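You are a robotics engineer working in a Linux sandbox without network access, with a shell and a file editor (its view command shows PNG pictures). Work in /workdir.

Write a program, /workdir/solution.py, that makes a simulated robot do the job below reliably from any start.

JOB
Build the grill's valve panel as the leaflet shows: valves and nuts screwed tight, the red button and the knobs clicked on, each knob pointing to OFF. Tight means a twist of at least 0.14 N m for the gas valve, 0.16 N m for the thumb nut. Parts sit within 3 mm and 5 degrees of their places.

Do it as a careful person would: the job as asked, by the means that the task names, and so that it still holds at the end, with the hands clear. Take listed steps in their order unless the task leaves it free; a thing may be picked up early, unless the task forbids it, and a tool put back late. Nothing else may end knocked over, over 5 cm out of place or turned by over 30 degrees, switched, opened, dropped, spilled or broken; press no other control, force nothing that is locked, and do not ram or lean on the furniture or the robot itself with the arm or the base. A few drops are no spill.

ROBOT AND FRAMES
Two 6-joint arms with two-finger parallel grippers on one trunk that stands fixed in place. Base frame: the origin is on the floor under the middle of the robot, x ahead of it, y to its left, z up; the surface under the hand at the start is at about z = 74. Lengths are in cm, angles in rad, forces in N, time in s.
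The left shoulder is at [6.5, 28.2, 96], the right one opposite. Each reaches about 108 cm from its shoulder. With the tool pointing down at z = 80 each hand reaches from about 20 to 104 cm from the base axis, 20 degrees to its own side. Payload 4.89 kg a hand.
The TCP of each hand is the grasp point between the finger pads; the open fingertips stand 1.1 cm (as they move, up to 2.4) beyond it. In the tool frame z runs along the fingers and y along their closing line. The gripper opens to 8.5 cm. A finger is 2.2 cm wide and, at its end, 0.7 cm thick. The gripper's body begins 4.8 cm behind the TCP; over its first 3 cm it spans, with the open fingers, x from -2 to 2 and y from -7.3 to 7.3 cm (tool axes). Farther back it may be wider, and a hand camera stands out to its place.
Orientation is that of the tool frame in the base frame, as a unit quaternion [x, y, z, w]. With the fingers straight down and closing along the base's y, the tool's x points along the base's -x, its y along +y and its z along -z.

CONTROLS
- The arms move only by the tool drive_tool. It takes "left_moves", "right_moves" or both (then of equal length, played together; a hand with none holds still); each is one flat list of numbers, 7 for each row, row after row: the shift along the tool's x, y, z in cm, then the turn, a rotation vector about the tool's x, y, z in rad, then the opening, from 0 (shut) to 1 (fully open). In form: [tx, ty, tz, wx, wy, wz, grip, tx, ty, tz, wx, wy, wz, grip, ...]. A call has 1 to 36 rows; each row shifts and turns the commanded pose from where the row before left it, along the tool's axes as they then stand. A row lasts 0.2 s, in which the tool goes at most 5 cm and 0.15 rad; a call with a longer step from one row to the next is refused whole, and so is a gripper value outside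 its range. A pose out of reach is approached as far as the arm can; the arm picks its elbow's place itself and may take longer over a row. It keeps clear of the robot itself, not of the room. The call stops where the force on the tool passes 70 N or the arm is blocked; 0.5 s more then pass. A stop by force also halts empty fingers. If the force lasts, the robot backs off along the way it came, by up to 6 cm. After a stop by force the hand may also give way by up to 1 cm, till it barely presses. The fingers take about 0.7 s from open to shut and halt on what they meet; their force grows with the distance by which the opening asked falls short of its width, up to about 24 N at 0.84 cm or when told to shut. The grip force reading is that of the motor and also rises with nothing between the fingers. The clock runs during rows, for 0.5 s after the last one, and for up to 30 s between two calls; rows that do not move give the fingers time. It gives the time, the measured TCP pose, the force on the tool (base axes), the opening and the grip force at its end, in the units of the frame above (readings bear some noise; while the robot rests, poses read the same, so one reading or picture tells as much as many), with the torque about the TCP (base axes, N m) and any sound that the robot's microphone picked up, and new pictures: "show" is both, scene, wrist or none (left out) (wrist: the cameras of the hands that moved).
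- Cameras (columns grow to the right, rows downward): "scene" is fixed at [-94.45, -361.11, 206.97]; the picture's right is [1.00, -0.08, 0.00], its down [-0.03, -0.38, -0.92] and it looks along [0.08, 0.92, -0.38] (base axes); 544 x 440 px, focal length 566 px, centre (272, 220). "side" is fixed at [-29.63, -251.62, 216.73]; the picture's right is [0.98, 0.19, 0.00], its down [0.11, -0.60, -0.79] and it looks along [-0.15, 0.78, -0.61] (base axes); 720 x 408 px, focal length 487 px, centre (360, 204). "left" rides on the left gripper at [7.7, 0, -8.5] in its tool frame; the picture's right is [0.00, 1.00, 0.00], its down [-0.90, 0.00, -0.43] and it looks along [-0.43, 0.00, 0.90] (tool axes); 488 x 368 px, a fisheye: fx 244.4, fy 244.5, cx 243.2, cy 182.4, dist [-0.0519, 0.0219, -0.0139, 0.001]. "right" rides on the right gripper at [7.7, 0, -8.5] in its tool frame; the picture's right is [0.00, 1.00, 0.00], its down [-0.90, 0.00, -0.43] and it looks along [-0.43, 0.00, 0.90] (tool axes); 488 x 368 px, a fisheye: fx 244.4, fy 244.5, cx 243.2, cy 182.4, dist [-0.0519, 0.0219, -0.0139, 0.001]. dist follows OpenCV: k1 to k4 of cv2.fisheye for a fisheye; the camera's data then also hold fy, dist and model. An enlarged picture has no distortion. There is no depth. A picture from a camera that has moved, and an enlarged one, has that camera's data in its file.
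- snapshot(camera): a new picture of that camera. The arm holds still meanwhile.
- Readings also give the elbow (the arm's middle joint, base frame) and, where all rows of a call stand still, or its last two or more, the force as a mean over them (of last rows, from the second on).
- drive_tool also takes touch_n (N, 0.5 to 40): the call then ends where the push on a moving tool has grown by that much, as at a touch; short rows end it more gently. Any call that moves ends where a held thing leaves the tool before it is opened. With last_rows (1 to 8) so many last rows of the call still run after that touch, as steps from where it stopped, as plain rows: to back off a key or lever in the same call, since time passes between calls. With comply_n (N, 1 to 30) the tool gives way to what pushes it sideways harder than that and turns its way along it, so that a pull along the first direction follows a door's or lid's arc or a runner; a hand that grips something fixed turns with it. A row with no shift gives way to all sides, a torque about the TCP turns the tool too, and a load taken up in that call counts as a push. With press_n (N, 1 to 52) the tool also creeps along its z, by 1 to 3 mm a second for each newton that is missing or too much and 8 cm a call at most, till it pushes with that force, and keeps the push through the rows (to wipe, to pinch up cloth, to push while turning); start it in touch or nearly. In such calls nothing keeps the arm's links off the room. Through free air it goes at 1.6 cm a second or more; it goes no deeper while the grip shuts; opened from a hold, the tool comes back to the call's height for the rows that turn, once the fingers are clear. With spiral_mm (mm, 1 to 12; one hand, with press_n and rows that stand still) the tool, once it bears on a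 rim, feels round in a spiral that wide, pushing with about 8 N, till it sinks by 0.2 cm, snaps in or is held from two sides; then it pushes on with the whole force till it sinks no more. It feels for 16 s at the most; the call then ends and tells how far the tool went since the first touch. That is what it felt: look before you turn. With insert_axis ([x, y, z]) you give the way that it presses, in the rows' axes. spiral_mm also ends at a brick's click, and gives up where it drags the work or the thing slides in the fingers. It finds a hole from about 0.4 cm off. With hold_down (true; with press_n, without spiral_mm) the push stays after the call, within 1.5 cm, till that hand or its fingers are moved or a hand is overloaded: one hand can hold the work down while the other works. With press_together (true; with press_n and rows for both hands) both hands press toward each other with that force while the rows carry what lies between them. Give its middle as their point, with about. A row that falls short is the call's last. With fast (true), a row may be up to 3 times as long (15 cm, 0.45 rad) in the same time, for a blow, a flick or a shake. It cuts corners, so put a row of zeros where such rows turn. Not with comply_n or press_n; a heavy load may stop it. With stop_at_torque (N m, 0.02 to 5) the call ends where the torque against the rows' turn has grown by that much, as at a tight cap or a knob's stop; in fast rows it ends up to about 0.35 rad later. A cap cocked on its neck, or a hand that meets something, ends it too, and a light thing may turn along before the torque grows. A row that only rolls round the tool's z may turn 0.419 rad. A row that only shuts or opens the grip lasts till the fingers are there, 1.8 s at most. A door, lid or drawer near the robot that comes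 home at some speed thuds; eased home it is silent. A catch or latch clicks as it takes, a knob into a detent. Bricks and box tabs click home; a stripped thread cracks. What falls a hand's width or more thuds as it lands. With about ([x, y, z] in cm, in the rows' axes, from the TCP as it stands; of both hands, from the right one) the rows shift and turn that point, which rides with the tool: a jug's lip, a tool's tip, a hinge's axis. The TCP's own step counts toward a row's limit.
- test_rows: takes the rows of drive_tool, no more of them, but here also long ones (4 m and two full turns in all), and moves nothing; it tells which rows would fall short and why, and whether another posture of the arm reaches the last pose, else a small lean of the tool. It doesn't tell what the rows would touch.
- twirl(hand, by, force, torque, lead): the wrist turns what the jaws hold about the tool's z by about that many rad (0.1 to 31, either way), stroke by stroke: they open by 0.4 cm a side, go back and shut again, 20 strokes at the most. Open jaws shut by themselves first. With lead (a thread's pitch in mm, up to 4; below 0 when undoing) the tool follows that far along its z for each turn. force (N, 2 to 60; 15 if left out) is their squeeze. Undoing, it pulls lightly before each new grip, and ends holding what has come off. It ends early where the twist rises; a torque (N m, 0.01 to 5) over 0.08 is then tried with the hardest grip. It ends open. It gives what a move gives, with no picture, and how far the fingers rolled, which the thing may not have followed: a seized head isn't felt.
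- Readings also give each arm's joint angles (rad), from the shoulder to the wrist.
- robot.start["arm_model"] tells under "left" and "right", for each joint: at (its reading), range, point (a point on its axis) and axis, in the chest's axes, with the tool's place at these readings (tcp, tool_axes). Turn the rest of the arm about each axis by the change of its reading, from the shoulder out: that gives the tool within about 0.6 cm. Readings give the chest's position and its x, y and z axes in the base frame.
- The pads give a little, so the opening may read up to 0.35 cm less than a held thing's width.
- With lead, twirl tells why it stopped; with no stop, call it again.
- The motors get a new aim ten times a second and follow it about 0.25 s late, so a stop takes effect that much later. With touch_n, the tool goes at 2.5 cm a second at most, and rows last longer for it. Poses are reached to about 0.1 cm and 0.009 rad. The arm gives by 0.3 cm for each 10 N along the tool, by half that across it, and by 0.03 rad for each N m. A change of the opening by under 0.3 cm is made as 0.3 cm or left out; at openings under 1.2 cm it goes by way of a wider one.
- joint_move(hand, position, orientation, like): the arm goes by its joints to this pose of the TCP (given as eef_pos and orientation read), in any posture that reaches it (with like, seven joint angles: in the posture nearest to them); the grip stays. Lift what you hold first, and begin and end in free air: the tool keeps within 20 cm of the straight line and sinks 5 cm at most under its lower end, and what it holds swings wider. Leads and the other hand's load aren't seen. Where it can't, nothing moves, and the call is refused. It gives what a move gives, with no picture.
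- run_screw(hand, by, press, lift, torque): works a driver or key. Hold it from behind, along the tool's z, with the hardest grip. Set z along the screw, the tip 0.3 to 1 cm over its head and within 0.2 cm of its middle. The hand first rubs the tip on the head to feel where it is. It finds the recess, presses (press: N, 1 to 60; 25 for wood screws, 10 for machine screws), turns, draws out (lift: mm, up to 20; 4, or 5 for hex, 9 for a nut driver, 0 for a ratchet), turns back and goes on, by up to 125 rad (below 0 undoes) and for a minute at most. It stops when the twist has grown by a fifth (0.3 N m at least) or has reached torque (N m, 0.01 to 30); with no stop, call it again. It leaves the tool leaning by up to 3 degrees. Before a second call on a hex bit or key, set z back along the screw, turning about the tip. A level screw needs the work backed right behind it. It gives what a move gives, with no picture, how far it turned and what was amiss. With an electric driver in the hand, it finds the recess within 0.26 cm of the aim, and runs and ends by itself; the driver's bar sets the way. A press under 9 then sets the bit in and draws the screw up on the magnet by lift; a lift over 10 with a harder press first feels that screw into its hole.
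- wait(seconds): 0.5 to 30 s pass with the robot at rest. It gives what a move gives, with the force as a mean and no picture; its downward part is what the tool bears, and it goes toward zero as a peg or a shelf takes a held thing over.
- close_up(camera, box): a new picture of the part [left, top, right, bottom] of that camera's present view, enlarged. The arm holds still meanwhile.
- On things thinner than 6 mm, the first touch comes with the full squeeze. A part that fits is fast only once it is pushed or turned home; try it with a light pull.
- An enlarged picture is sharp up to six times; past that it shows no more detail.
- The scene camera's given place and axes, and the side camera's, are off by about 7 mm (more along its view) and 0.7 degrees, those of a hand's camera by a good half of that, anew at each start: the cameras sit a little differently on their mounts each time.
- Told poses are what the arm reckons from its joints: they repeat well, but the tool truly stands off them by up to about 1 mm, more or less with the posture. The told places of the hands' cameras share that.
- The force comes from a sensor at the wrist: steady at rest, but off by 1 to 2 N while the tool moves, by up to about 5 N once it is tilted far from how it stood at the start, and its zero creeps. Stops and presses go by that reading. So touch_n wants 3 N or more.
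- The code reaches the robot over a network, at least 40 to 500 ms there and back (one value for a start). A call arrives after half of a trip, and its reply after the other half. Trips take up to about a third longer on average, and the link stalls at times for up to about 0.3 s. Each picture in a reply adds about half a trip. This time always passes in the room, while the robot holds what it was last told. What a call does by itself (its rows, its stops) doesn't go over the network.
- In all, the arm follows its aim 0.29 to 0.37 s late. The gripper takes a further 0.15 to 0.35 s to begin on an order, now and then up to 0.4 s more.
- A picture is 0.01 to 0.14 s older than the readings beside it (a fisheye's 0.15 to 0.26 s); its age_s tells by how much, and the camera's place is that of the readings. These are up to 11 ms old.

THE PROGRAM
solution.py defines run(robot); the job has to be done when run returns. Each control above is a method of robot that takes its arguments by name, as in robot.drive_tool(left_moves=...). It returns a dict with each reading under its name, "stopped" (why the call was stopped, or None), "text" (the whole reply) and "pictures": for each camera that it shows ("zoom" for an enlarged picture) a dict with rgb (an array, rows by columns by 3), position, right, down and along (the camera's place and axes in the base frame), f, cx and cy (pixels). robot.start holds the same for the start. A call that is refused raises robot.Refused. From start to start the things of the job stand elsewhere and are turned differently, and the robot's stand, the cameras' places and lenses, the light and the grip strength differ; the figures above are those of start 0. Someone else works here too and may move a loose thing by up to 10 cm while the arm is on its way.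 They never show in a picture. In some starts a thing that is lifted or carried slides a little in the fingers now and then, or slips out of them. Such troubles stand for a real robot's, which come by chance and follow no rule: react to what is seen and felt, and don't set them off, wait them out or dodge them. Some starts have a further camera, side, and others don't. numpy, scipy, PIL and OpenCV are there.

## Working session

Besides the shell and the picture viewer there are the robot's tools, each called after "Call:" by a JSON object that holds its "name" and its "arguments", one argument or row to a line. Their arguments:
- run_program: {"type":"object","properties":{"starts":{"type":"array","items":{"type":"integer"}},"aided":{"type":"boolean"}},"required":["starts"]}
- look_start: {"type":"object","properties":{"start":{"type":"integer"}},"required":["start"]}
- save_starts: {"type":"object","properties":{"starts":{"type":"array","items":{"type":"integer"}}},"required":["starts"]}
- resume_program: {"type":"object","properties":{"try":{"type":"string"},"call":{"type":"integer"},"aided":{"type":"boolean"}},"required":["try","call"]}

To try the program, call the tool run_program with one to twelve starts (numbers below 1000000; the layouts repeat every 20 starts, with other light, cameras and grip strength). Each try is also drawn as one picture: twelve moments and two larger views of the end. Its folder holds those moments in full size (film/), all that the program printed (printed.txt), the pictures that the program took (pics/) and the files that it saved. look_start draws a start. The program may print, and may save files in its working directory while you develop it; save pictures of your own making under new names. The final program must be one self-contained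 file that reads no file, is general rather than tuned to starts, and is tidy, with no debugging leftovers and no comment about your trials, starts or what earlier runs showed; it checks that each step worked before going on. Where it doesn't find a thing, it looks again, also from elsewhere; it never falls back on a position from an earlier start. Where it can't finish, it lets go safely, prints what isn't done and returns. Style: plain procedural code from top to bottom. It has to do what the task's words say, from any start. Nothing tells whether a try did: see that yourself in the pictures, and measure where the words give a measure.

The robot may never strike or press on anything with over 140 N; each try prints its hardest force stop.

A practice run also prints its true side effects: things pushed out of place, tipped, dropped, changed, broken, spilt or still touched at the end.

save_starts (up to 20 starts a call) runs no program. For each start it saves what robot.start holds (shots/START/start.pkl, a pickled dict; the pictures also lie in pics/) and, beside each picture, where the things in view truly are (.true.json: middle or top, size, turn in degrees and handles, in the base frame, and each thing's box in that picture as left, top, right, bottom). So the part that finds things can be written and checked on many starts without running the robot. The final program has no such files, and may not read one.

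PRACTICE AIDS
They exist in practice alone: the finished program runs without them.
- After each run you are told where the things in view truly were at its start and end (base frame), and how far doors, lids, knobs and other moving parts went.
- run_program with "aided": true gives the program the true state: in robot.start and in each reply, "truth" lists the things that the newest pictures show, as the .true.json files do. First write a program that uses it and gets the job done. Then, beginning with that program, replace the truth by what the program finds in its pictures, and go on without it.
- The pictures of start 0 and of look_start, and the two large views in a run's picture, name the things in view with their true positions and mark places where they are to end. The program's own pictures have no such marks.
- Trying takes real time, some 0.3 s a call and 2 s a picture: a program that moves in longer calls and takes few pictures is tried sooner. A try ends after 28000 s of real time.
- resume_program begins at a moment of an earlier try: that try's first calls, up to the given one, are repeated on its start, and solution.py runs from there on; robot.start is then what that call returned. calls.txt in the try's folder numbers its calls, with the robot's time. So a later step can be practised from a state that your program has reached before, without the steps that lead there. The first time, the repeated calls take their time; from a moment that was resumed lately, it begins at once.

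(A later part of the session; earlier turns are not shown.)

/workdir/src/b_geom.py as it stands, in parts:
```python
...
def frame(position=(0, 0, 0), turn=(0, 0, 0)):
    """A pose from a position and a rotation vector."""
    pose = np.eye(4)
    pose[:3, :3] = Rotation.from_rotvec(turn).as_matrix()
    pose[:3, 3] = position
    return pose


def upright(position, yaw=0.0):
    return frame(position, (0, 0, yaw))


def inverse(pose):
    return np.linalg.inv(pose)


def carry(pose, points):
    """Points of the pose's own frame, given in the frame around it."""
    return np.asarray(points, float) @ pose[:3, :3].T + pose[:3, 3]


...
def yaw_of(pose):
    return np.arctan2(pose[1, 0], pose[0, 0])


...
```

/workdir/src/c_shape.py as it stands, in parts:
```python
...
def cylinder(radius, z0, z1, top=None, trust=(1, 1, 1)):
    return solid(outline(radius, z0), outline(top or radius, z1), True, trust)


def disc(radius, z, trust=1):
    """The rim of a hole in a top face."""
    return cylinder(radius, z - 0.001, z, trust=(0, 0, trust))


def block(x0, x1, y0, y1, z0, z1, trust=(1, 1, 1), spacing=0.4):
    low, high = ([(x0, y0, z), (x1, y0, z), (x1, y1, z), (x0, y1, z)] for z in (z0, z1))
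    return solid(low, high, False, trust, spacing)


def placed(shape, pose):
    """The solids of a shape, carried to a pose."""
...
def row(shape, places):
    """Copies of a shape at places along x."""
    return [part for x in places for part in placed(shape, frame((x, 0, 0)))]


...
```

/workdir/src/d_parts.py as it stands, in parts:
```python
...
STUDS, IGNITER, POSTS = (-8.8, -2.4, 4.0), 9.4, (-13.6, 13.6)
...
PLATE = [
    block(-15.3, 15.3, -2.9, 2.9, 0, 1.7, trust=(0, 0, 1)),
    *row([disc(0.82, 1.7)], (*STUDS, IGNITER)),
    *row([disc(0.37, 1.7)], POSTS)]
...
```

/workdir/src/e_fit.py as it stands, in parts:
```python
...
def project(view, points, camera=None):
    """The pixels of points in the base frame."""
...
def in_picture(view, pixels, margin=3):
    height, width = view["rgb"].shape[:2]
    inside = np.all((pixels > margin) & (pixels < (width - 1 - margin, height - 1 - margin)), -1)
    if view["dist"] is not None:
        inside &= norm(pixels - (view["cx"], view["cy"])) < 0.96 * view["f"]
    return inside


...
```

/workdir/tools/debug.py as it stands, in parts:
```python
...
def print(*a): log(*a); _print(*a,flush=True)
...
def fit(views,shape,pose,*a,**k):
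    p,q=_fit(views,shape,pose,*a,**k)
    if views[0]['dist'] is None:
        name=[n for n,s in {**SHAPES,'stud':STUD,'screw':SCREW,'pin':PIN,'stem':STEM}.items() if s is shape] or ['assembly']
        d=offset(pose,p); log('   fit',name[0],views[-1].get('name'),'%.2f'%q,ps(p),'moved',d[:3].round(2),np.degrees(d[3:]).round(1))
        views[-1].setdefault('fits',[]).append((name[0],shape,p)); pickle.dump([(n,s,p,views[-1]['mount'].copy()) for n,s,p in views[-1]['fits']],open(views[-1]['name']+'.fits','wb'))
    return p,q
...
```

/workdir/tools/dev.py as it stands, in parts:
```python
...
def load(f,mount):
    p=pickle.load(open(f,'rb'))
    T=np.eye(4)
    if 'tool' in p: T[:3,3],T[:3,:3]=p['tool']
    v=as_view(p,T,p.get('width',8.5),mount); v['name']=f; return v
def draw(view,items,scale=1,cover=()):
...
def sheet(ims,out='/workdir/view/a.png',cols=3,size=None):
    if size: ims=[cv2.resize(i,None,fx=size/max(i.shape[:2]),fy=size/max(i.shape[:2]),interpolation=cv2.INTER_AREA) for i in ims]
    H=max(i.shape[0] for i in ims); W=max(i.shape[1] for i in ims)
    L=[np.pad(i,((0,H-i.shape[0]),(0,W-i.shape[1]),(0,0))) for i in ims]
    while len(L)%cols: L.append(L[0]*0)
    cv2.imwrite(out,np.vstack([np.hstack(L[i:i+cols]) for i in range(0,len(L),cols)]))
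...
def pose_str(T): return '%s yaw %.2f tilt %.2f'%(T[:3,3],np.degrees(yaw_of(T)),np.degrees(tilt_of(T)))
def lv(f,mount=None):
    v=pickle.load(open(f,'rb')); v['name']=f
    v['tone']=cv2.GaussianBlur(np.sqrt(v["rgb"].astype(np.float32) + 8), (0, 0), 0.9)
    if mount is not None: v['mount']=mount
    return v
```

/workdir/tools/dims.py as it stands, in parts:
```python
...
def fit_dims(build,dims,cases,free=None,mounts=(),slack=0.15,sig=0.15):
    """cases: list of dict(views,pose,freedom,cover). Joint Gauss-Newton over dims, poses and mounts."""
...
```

View /workdir/view/a.png

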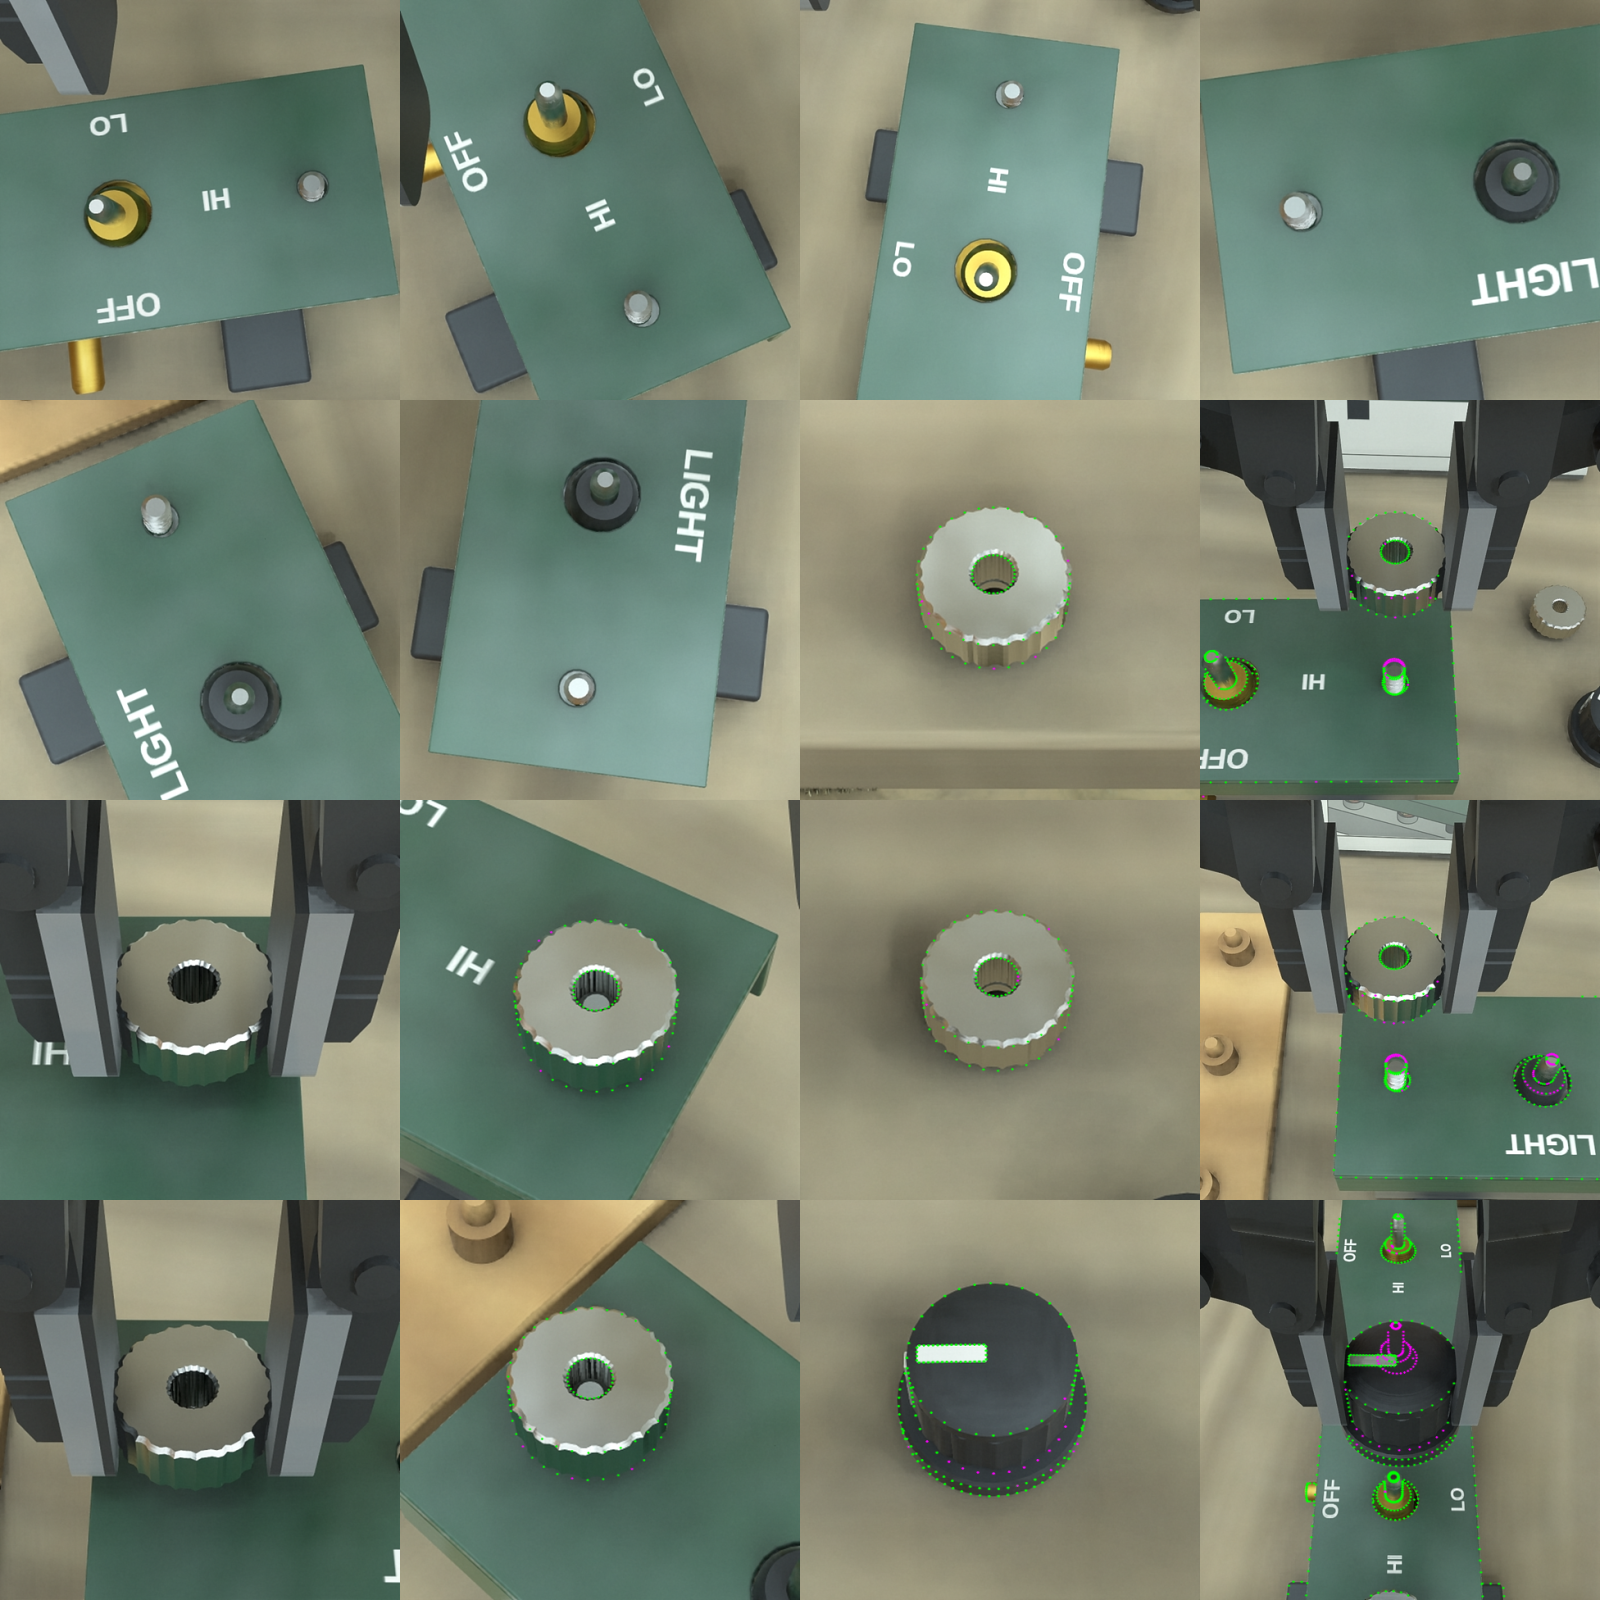

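```bash
cd /workdir; cat > /tmp/s2.py <<'E'
exec(open('/workdir/tools/dims.py').read())
V={k:lv('runs/014_start0/p%03d.pkl'%k) for k in range(10,27)}
def build(d):
    screw=[cylinder(d['rs'],7.7,d['hs'],trust=(0.3,1,0)),cylinder(d['rs'],d['hs'],d['hs2'],top=d['rs2'],trust=(0,1,1))]
    pin=[cylinder(d['rb'], 3.7, d['hb'], trust=(1, 1, 0)), cylinder(d['rb'], d['hb'], d['hb2'], top=d['rb2'], trust=(0, 0.5, 0.3)),
       cylinder(d['rp'],d['hb2'],d['hp'],trust=(0.5,1,0)),cylinder(d['rp'],d['hp'],d['hp2'],top=d['rp2'],trust=(0,1,1))]
    stem=[cylinder(d['rt'],8.4,d['ht'],trust=(0.3,1,0)),cylinder(d['rt'],d['ht'],d['ht2'],top=d['rt2'],trust=(0,1,1))]
    z=d['z']
    plate=[block(-15.3, 15.3, -2.9, 2.9, z-1.7, z, trust=(0, 0, 1)),*row([disc(d['h1'], z)], (*STUDS, IGNITER)),*row([disc(d['h2'], z)], POSTS)]
    return [*plate,*row(screw,POSTS),*row(pin,[IGNITER]),*row(stem,STUDS)]
d=dict(rs=.287,hs=8.65,hs2=8.75,rs2=.2,rb=.72,hb=8.07,hb2=8.33,rb2=.6,rp=.3,hp=9.05,hp2=9.27,rp2=.16,rt=.3,ht=9.55,ht2=9.8,rt2=.16,z=8.03,h1=.82,h2=.37)
P=upright([52.75,-5.76,74.05],np.radians(98))
views=[V[k] for k in (10,11,12,13,14,15)]
P,q=fit(views,build(d),P,[.3,.3,.1,0,0,.02],0.2); print(pose_str(P),q)
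cases=[dict(views=views,pose=P,freedom=np.array([.3,.3,.001,0.002,0.002,.02]))]
d=fit_dims(build,d,cases,free=[k for k in d if k!='z'],slack=0.08)
S=build(d)
sheet([draw(v,[(S,c['pose'])]) for c in cases for v in c['views']],cols=3,size=500)
# nut
def build(d):
    return [cylinder(0.75, 0, d['z0'], trust=(0.5, 0.5, 0)), cylinder(d['r'], d['z0'], d['z1'],trust=(1,1,0)),cylinder(d['r'], d['z1'], 1.4,top=d['r2'],trust=(0,1,1)), disc(d['rh'], 1.41)]
d=dict(z0=.45,r=1.19,z1=1.3,r2=1.12,rh=.36)
cases=[]
for k in (16,17,19,20,21,23):
    F=pickle.load(open('runs/014_start0/p%03d.fits'%k,'rb')); p=F[0][2]
    cases.append(dict(views=[V[k]],pose=upright(p[:3,3],0),freedom=np.array([.3,.3,.03,0.002,0.002,0])))
cases[0]['pose'][2,3]=74; cases[3]['pose'][2,3]=74; cases[2]['pose'][2,3]=82.07;cases[5]['pose'][2,3]=82.07
cases[1]['freedom'][2]=.2;cases[4]['freedom'][2]=.2
d=fit_dims(build,d,cases,slack=0.08)
for c in cases: print(carry(inverse(c['views'][0]['tool']),c['pose'][:3,3]))
S=build(d)
sheet([draw(v,[(S,c['pose'])]) for c in cases for v in c['views']],out='view/b.png',cols=3,size=500)
E
python3 /tmp/s2.py; grep -i -m3 'nut' view/truth.txt; grep -i -m2 'knob' view/truth.txt;  grep -i -m2 'button' view/truth.txt; grep -i -m2 'washer' view/truth.txt
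```

```text
[52.779 -5.738 74.047] yaw 98.01 tilt 0.00 0.7057479824449943
rs=0.369(0.012) hs=8.650(0.150) hs2=8.876(0.022) rs2=0.249(0.003) rb=0.720(0.150) hb=8.070(0.150) hb2=8.308(0.038) rb2=0.627(0.007) rp=0.314(0.008) hp=9.050(0.150) hp2=9.137(0.023) rp2=0.162(0.004) rt=0.231(0.009) ht=9.570(0.144) ht2=9.827(0.022) rt2=0.210(0.005) h1=0.837(0.003) h2=0.374(0.004)
   [52.82  -5.745 74.047] yaw 97.98 tilt 0.23 [0.75, 0.67, 0.72, 0.77, 0.64, 0.69]
z0=0.540(0.022) r=1.179(0.006) z1=1.299(0.148) r2=1.176(0.003) rh=0.342(0.003)
   [31.834 -6.325 73.995] yaw 0.00 tilt 0.01 [0.75]
   [ 55.979 -19.072  84.93 ] yaw 0.00 tilt 0.01 [0.76]
   [ 54.497 -19.277  82.068] yaw -0.00 tilt 0.00 [0.77]
   [ 62.539 -25.611  73.996] yaw 0.00 tilt 0.01 [0.76]
   [51.897  7.878 85.035] yaw -0.00 tilt 0.01 [0.8]
   [50.951  7.695 82.074] yaw -0.00 tilt 0.01 [0.8]
[0.082 0.137 9.065]
[ 0.005 -0.038  2.77 ]
[ 0.031 -0.089  7.001]
[ 0.01  -0.045  9.234]
[ 0.041 -0.057  2.725]
[-0.262 -0.19   6.758]
    thumb nut [62.5, -25.5, 74.7] [2.4, 2.4, 1.4] 86.0 0 [74.0, 75.4] 
    thumb nut [31.8, -6.3, 74.7] [2.4, 2.4, 1.4] -76.0 0 [74.0, 75.4] 
    thumb nut [35.9, -19.7, 74.7] [2.4, 2.4, 1.4] 111.0 0 [74.0, 75.4] 
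    control knob [57.3, -28.1, 75.2] [3.6, 3.4, 2.4] -22.0 0 [74.0, 76.4] 
    control knob [49.8, -27.2, 75.2] [3.6, 3.4, 2.4] -180.0 0 [74.0, 76.4] 
    spark button [70.3, -37.0, 74.9] [1.9, 1.9, 1.8] -9.0 0 [74.0, 75.8] 
    spark button [39.3, -14.0, 74.9] [1.9, 1.9, 1.8] -40.0 0 [74.0, 75.8] 
    sealing washer [48.2, 15.2, 76.2] [2.3, 2.2, 0.4] -82.0 0 [76.0, 76.4] 
    sealing washer [54.0, 16.0, 76.2] [2.3, 2.2, 0.4] -82.0 0 [76.0, 76.4] 
```

View /workdir/view/a.png

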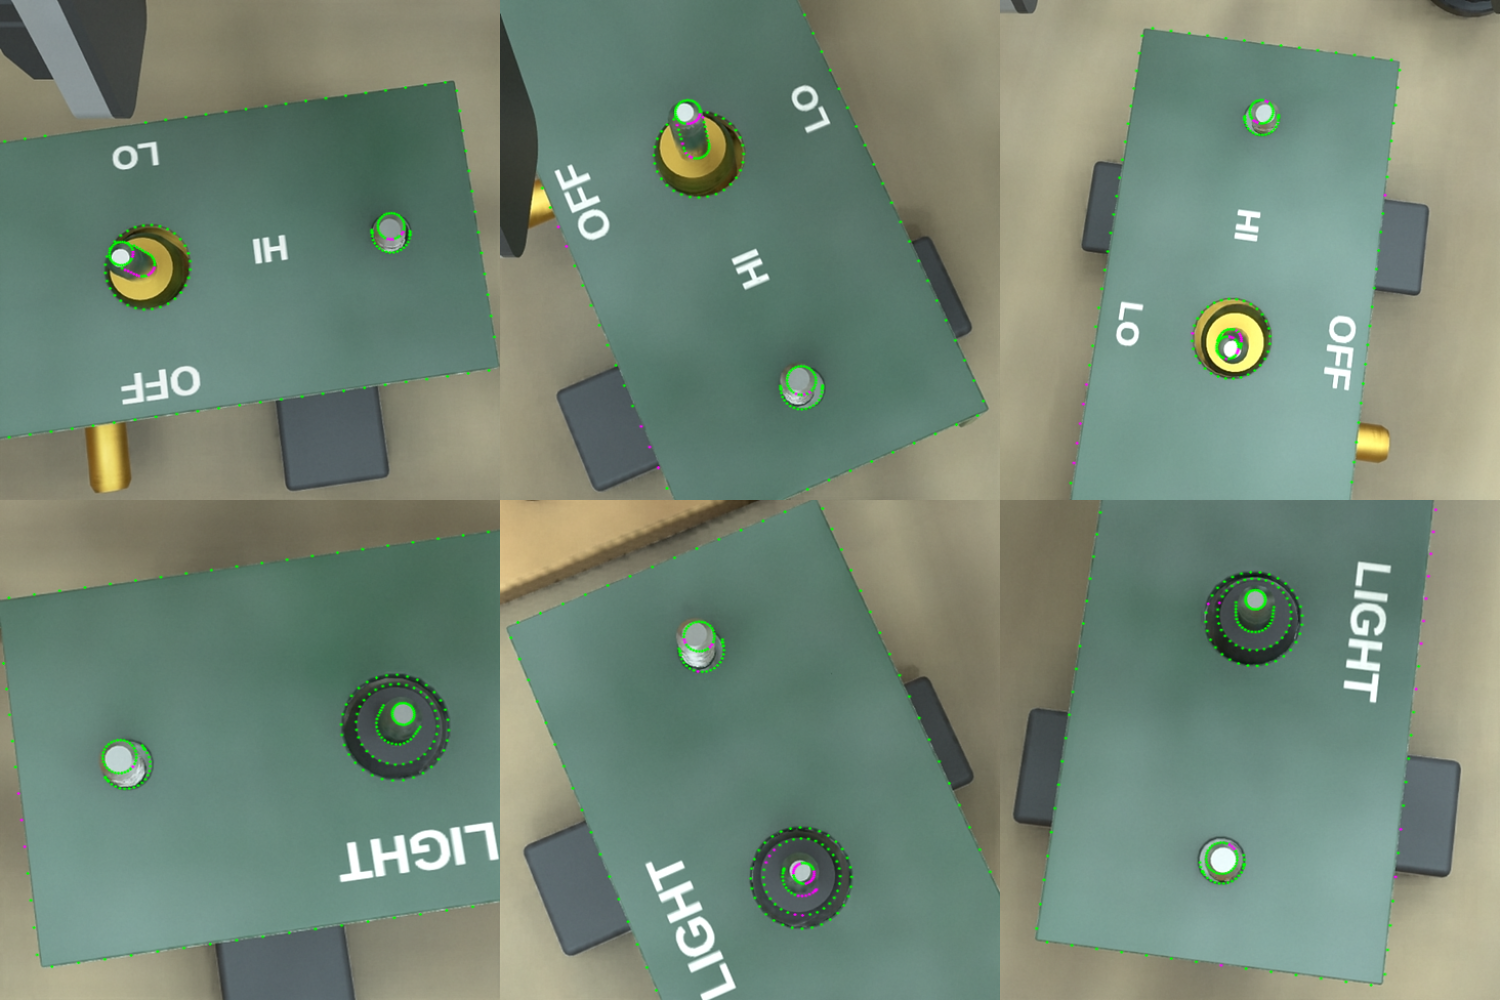

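```bash
cd /workdir; cat > /tmp/s3.py <<'E'
exec(open('/workdir/tools/dims.py').read())
V={k:lv('runs/014_start0/p%03d.pkl'%k) for k in range(10,27)}
def build(d):
    screw=[cylinder(d['rs'],7.7,d['hs'],trust=(0.3,1,0)),cylinder(d['rs'],d['hs'],d['hs2'],top=d['rs2'],trust=(0,1,1))]
    pin=[cylinder(d['rb'], 3.7, d['hb'], trust=(1, 1, 0)), cylinder(d['rb'], d['hb'], d['hb2'], top=d['rb2'], trust=(0, 0.5, 0.3)),
       cylinder(d['rp'],d['hb2'],d['hp'],trust=(0.5,1,0)),cylinder(d['rp'],d['hp'],d['hp2'],top=d['rp2'],trust=(0,1,1))]
    stem=[cylinder(d['rv'],7.5,d['hv'],trust=(0,0,1)),cylinder(d['rt'],d['hv'],d['ht'],trust=(0.3,1,0)),cylinder(d['rt'],d['ht'],d['ht2'],top=d['rt2'],trust=(0,1,1))]
    z=d['z']
    plate=[block(-15.3, 15.3, -2.9, 2.9, z-1.7, z, trust=(0, 0, 1)),*row([disc(d['h1'], z)], (*STUDS, IGNITER)),*row([disc(d['h2'], z)], POSTS)]
    return [*plate,*row(screw,POSTS),*row(pin,[IGNITER]),*row(stem,STUDS)]
d=dict(rs=.287,hs=8.6,hs2=8.75,rs2=.22,rb=.72,hb=8.07,hb2=8.33,rb2=.6,rp=.3,hp=8.95,hp2=9.15,rp2=.16,rv=.6,hv=8.4,rt=.3,ht=9.55,ht2=9.8,rt2=.16,z=8.03,h1=.83,h2=.37)
P=upright([52.75,-5.76,74.05],np.radians(98))
cases=[]
for k in (10,11,12,13,14,15,17,21,25):
    F=[] if k<16 else pickle.load(open('runs/014_start0/p%03d.fits'%k,'rb'))
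    cover=placed(F[0][1],F[0][2]) if F else ()
    p,q=fit([V[k]],build(d)[:7],P,[.3,.3,.1,0,0,.02],0.2,cover); print(pose_str(p),q)
    cases.append(dict(views=[V[k]],pose=p,cover=cover,freedom=np.array([.3,.3,.1,0.002,0.002,.02])))
d=fit_dims(build,d,cases,free=[k for k in d if k!='z'],slack=0.06)
S=build(d)
ims=[]
for c in cases:
    v=c['views'][0]; im=draw(v,[(S,c['pose'])],2,c['cover'])
    for x,z in ((-13.6,8.5),(13.6,8.5),(9.4,8.7),(-8.8,9)):
        px=project(v,carry(c['pose'],[(x,0,z)]))[0]
        if in_picture(v,px[None],45)[0]:
            u,w=(np.array(im.shape[1::-1])-px*2).astype(int); ims.append(cv2.resize(im[max(0,w-100):w+100,max(0,u-100):u+100],(300,300)))
sheet(ims,cols=5)
E
python3 /tmp/s3.py
```

```text
[52.768 -5.752 74.066] yaw 98.12 tilt 0.00 0.8554702574194448
[52.767 -5.744 74.04 ] yaw 98.21 tilt 0.00 0.8228982989362762
[52.74  -5.759 73.976] yaw 98.19 tilt 0.00 0.8180451063785485
[52.838 -5.772 74.021] yaw 98.16 tilt 0.00 0.8431450619933744
[52.824 -5.738 74.065] yaw 98.19 tilt 0.00 0.7722419925358831
[52.851 -5.771 73.991] yaw 98.13 tilt 0.00 0.8536191001628809
[52.746 -5.767 74.022] yaw 98.25 tilt 0.00 0.7555811328637821
[52.801 -5.817 74.061] yaw 97.78 tilt 0.00 0.7545791291688024
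[52.76  -5.776 74.037] yaw 97.73 tilt 0.00 0.7895816374837629
rs=0.359(0.010) hs=8.600(0.150) hs2=8.802(0.019) rs2=0.245(0.003) rb=0.720(0.150) hb=8.070(0.150) hb2=8.231(0.029) rb2=0.616(0.006) rp=0.310(0.007) hp=8.950(0.150) hp2=9.114(0.020) rp2=0.163(0.003) rv=0.622(0.004) hv=8.399(0.017) rt=0.291(0.007) ht=9.467(0.070) ht2=9.778(0.015) rt2=0.159(0.004) h1=0.831(0.003) h2=0.365(0.004)
   [52.741 -5.753 74.09 ] yaw 98.22 tilt 0.07 [0.69]
   [52.608 -5.77  74.099] yaw 98.90 tilt 0.10 [0.66]
   [52.731 -5.761 73.982] yaw 98.23 tilt 0.06 [0.7]
   [52.811 -5.774 74.019] yaw 98.00 tilt 0.07 [0.79]
   [52.726 -5.717 73.975] yaw 97.72 tilt 0.10 [0.72]
   [52.773 -5.783 74.001] yaw 97.75 tilt 0.12 [0.74]
   [52.532 -5.794 74.072] yaw 99.07 tilt 0.08 [0.7]
   [52.832 -5.813 74.059] yaw 97.92 tilt 0.02 [0.79]
   [52.747 -5.749 74.02 ] yaw 97.76 tilt 0.16 [0.77]
```

View /workdir/view/a.png

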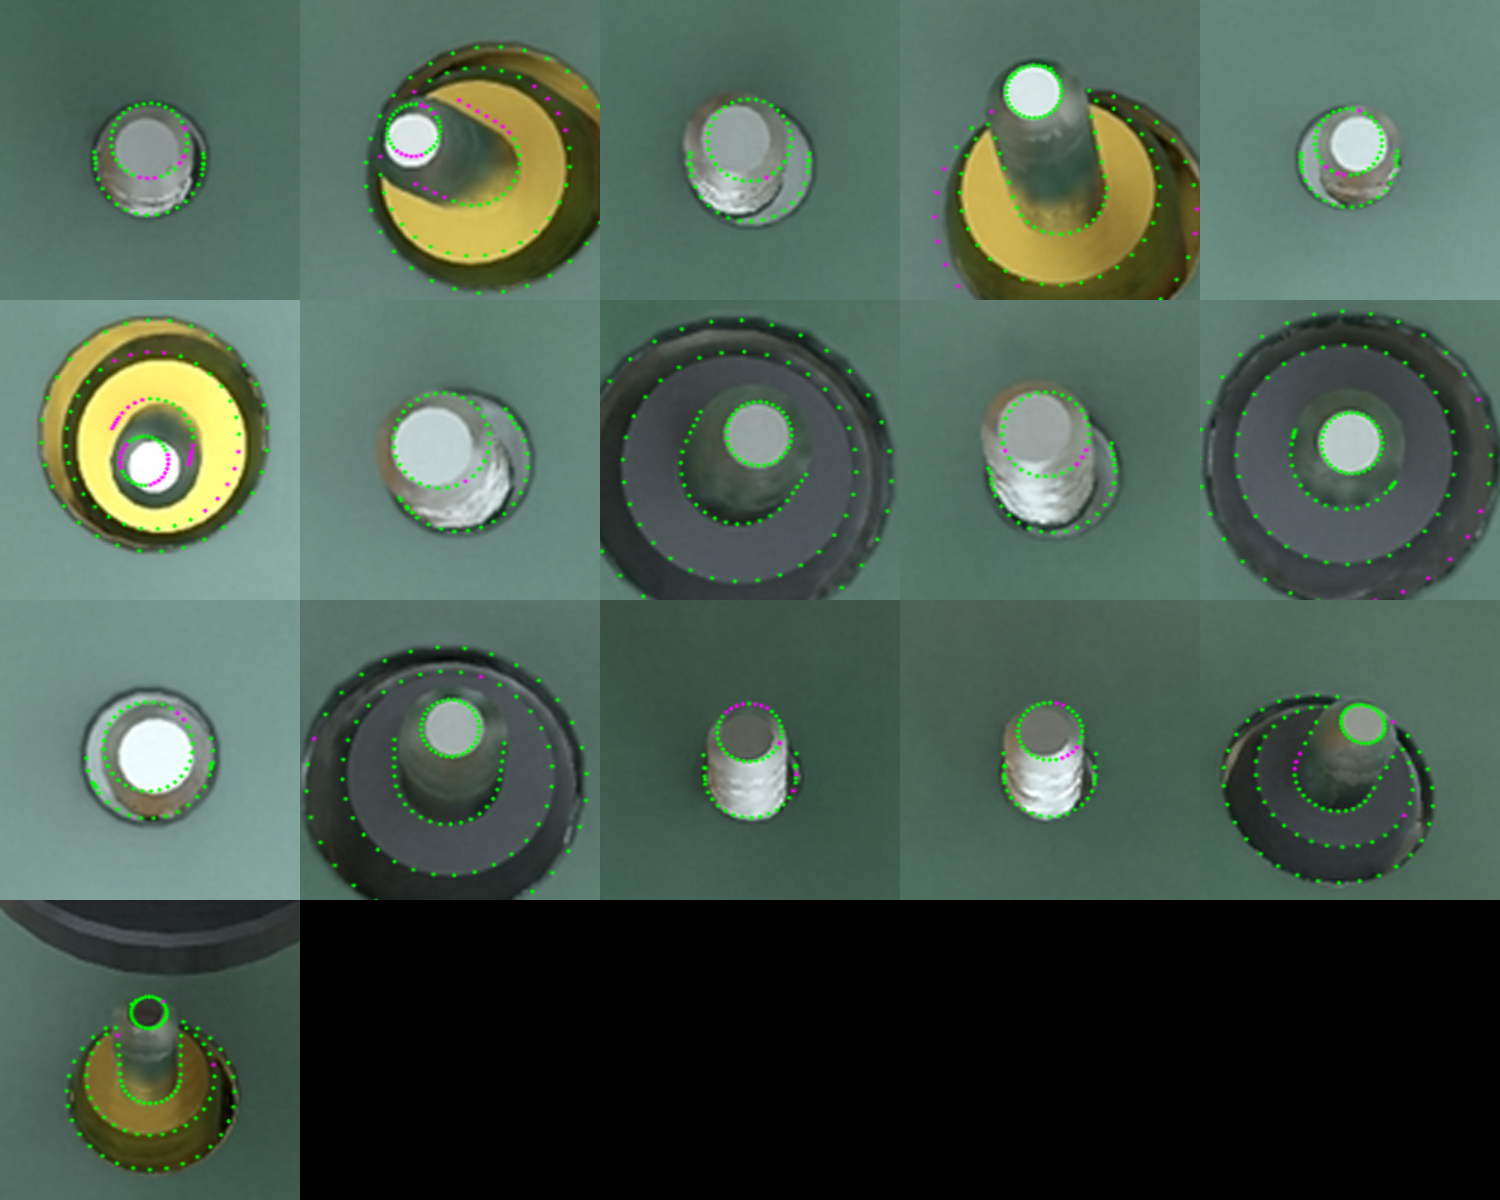

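```bash
cd /workdir; cat > /tmp/s4.py <<'E'
exec(open('/workdir/tools/dims.py').read())
V={k:lv('runs/014_start0/p%03d.pkl'%k) for k in range(10,27)}
P0=upright([52.75,-5.76,74.05+6.33],np.radians(98))
PL={};CV={}
for k in (10,11,12,13,14,15,17,21,25):
    F=[] if k<16 else pickle.load(open('runs/014_start0/p%03d.fits'%k,'rb'))
    cover=placed(F[0][1],F[0][2]) if F else []
    p,q=fit([V[k]],PLATE,P0,[.3,.3,.1,0,0,.02],0.2,cover); PL[k]=p; CV[k]=cover+placed(PLATE[:1],p)
ims=[]
def go(build,d,where,free=None):
    cases=[]
    for k,x in where:
        p=PL[k]@frame((x,0,-6.33))
        p,q=fit([V[k]],build(d),p,[.1,.1,0,0,0,0],0.08,CV[k])
        cases.append(dict(views=[V[k]],pose=p,cover=CV[k],freedom=np.array([.1,.1,.001,0,0,0]),k=k,x=x))
    d=fit_dims(build,d,cases,free=free,slack=0.03)
    for c in cases:
        v=c['views'][0]; im=draw(v,[(build(d),c['pose'])],2,c['cover'])
        print(carry(inverse(PL[c['k']]),c['pose'][:3,3]))
        px=project(v,carry(c['pose'],[(0,0,8.6)]))[0]
        u,w=(np.array(im.shape[1::-1])-px*2).astype(int); ims.append(cv2.resize(im[max(0,w-90):w+90,max(0,u-90):u+90],(270,270)))
go(lambda d:[cylinder(d['rs'],7.7,d['hs'],trust=(0,1,0.5)),cylinder(d['rs'],d['hs'],d['hs2'],top=d['rs2'],trust=(0,0,1))],dict(rs=.295,hs=8.65,hs2=8.8,rs2=.2),
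   [(10,-13.6),(11,-13.6),(12,-13.6),(13,13.6),(14,13.6),(15,13.6),(17,-13.6),(21,13.6)])
go(lambda d:[cylinder(d['rb'],8.2,d['hb'],trust=(0,0,1)),cylinder(d['rs'],d['hb'],d['hs'],trust=(0.5,1,0.3)),cylinder(d['rs'],d['hs'],d['hs2'],top=d['rs2'],trust=(0,0,1))],dict(rb=.616,hb=8.24,rs=.3,hs=8.9,hs2=9.11,rs2=.16),
   [(13,9.4),(14,9.4),(15,9.4),(21,9.4)])
go(lambda d:[cylinder(d['rb'],8.2,d['hb'],trust=(0,0,1)),cylinder(d['rs'],d['hb'],d['hs'],trust=(0.5,1,0.3)),cylinder(d['rs'],d['hs'],d['hs2'],top=d['rs2'],trust=(0,0,1))],dict(rb=.616,hb=8.4,rs=.3,hs=9.55,hs2=9.8,rs2=.16),
   [(10,-8.8),(11,-8.8),(12,-8.8),(25,-8.8)])
sheet(ims,cols=6)
# knob
def build(d):
    return [cylinder(d['R'], 0, d['h']), cylinder(d['r'], d['h'], d['H'], top=d['r2'],trust=(0.3, 0.5, 1)),block(-d['w'], d['w'], d['y0'], d['y1'], d['hp']-.01, d['hp'], trust=(0, 0, 1), spacing=0.08)]
d=dict(R=1.79,h=.4,r=1.49,r2=1.48,H=2.25,w=.165,y0=.1,y1=1.3,hp=2.4)
cases=[]
for k in (24,25):
    F=pickle.load(open('runs/014_start0/p%03d.fits'%k,'rb')); p=F[1 if k==24 else 0][2]
    cases.append(dict(views=[V[k]],pose=upright(p[:3,3],yaw_of(p)),freedom=np.array([.3,.3,.03 if k==24 else .2,0.002,0.002,0.05])))
cases[0]['pose'][2,3]=74
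d=fit_dims(build,d,cases,slack=0.06)
for c in cases: print(carry(inverse(c['views'][0]['tool']),c['pose'][:3,3]))
sheet([draw(v,[(build(d),c['pose'])],1.5) for c in cases for v in c['views']]+[V[26]['rgb'][::-1,::-1,::-1].copy()],out='view/b.png',cols=3,size=600)
E
python3 /tmp/s4.py
```

```text
rs=0.312(0.004) hs=8.630(0.081) hs2=8.810(0.079) rs2=0.202(0.003)
   [ 54.619 -19.192  74.074] yaw 98.14 tilt 0.00 [0.78]
   [ 54.626 -19.167  74.037] yaw 98.21 tilt 0.00 [0.81]
   [ 54.591 -19.223  73.98 ] yaw 98.21 tilt 0.00 [0.84]
   [50.873  7.742 74.042] yaw 98.09 tilt 0.00 [0.85]
   [50.836  7.791 74.064] yaw 98.23 tilt 0.00 [0.76]
   [50.865  7.731 73.989] yaw 98.17 tilt 0.00 [0.89]
   [ 54.658 -19.2    74.016] yaw 98.26 tilt 0.00 [0.76]
   [50.946  7.699 74.067] yaw 97.72 tilt 0.00 [0.75]
[-13.567   0.064  -6.33 ]
[-13.55    0.077  -6.33 ]
[-13.591   0.085  -6.33 ]
[13.66   0.023 -6.33 ]
[13.674  0.042 -6.33 ]
[13.644  0.055 -6.33 ]
[-13.566   0.035  -6.33 ]
[13.643  0.004 -6.33 ]
rb=0.609(0.004) hb=8.236(0.078) rs=0.310(0.005) hs=8.874(0.077) hs2=9.136(0.073) rs2=0.163(0.003)
   [51.471  3.558 74.042] yaw 98.09 tilt 0.00 [0.85]
   [51.433  3.606 74.064] yaw 98.23 tilt 0.00 [0.87]
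   [51.466  3.527 73.989] yaw 98.17 tilt 0.00 [0.83]
   [51.535  3.5   74.067] yaw 97.72 tilt 0.00 [0.8]
[ 9.433  0.02  -6.33 ]
[ 9.446  0.05  -6.33 ]
[ 9.398  0.059 -6.33 ]
[ 9.403 -0.016 -6.33 ]
rb=0.604(0.005) hb=8.432(0.078) rs=0.298(0.005) hs=9.452(0.077) hs2=9.823(0.071) rs2=0.162(0.003)
   [ 53.922 -14.463  74.074] yaw 98.14 tilt 0.00 [0.82]
   [ 53.945 -14.454  74.037] yaw 98.21 tilt 0.00 [0.87]
   [ 53.908 -14.452  73.98 ] yaw 98.21 tilt 0.00 [0.9]
   [ 53.877 -14.5    74.041] yaw 97.72 tilt 0.00 [0.83]
[-8.788  0.083 -6.33 ]
[-8.788  0.078 -6.33 ]
[-8.771  0.079 -6.33 ]
[-8.782  0.066 -6.33 ]
R=1.805(0.008) h=0.465(0.025) r=1.458(0.014) r2=1.512(0.006) H=2.195(0.026) w=0.173(0.005) y0=0.096(0.013) y1=1.311(0.013) hp=2.374(0.029)
   [ 39.456 -27.038  74.   ] yaw 1.40 tilt 0.02 [0.83]
   [ 53.926 -13.323  85.812] yaw 97.87 tilt 0.02 [0.85]
[-0.154 -0.047  9.53 ]
[-0.024 -0.019  3.178]
```

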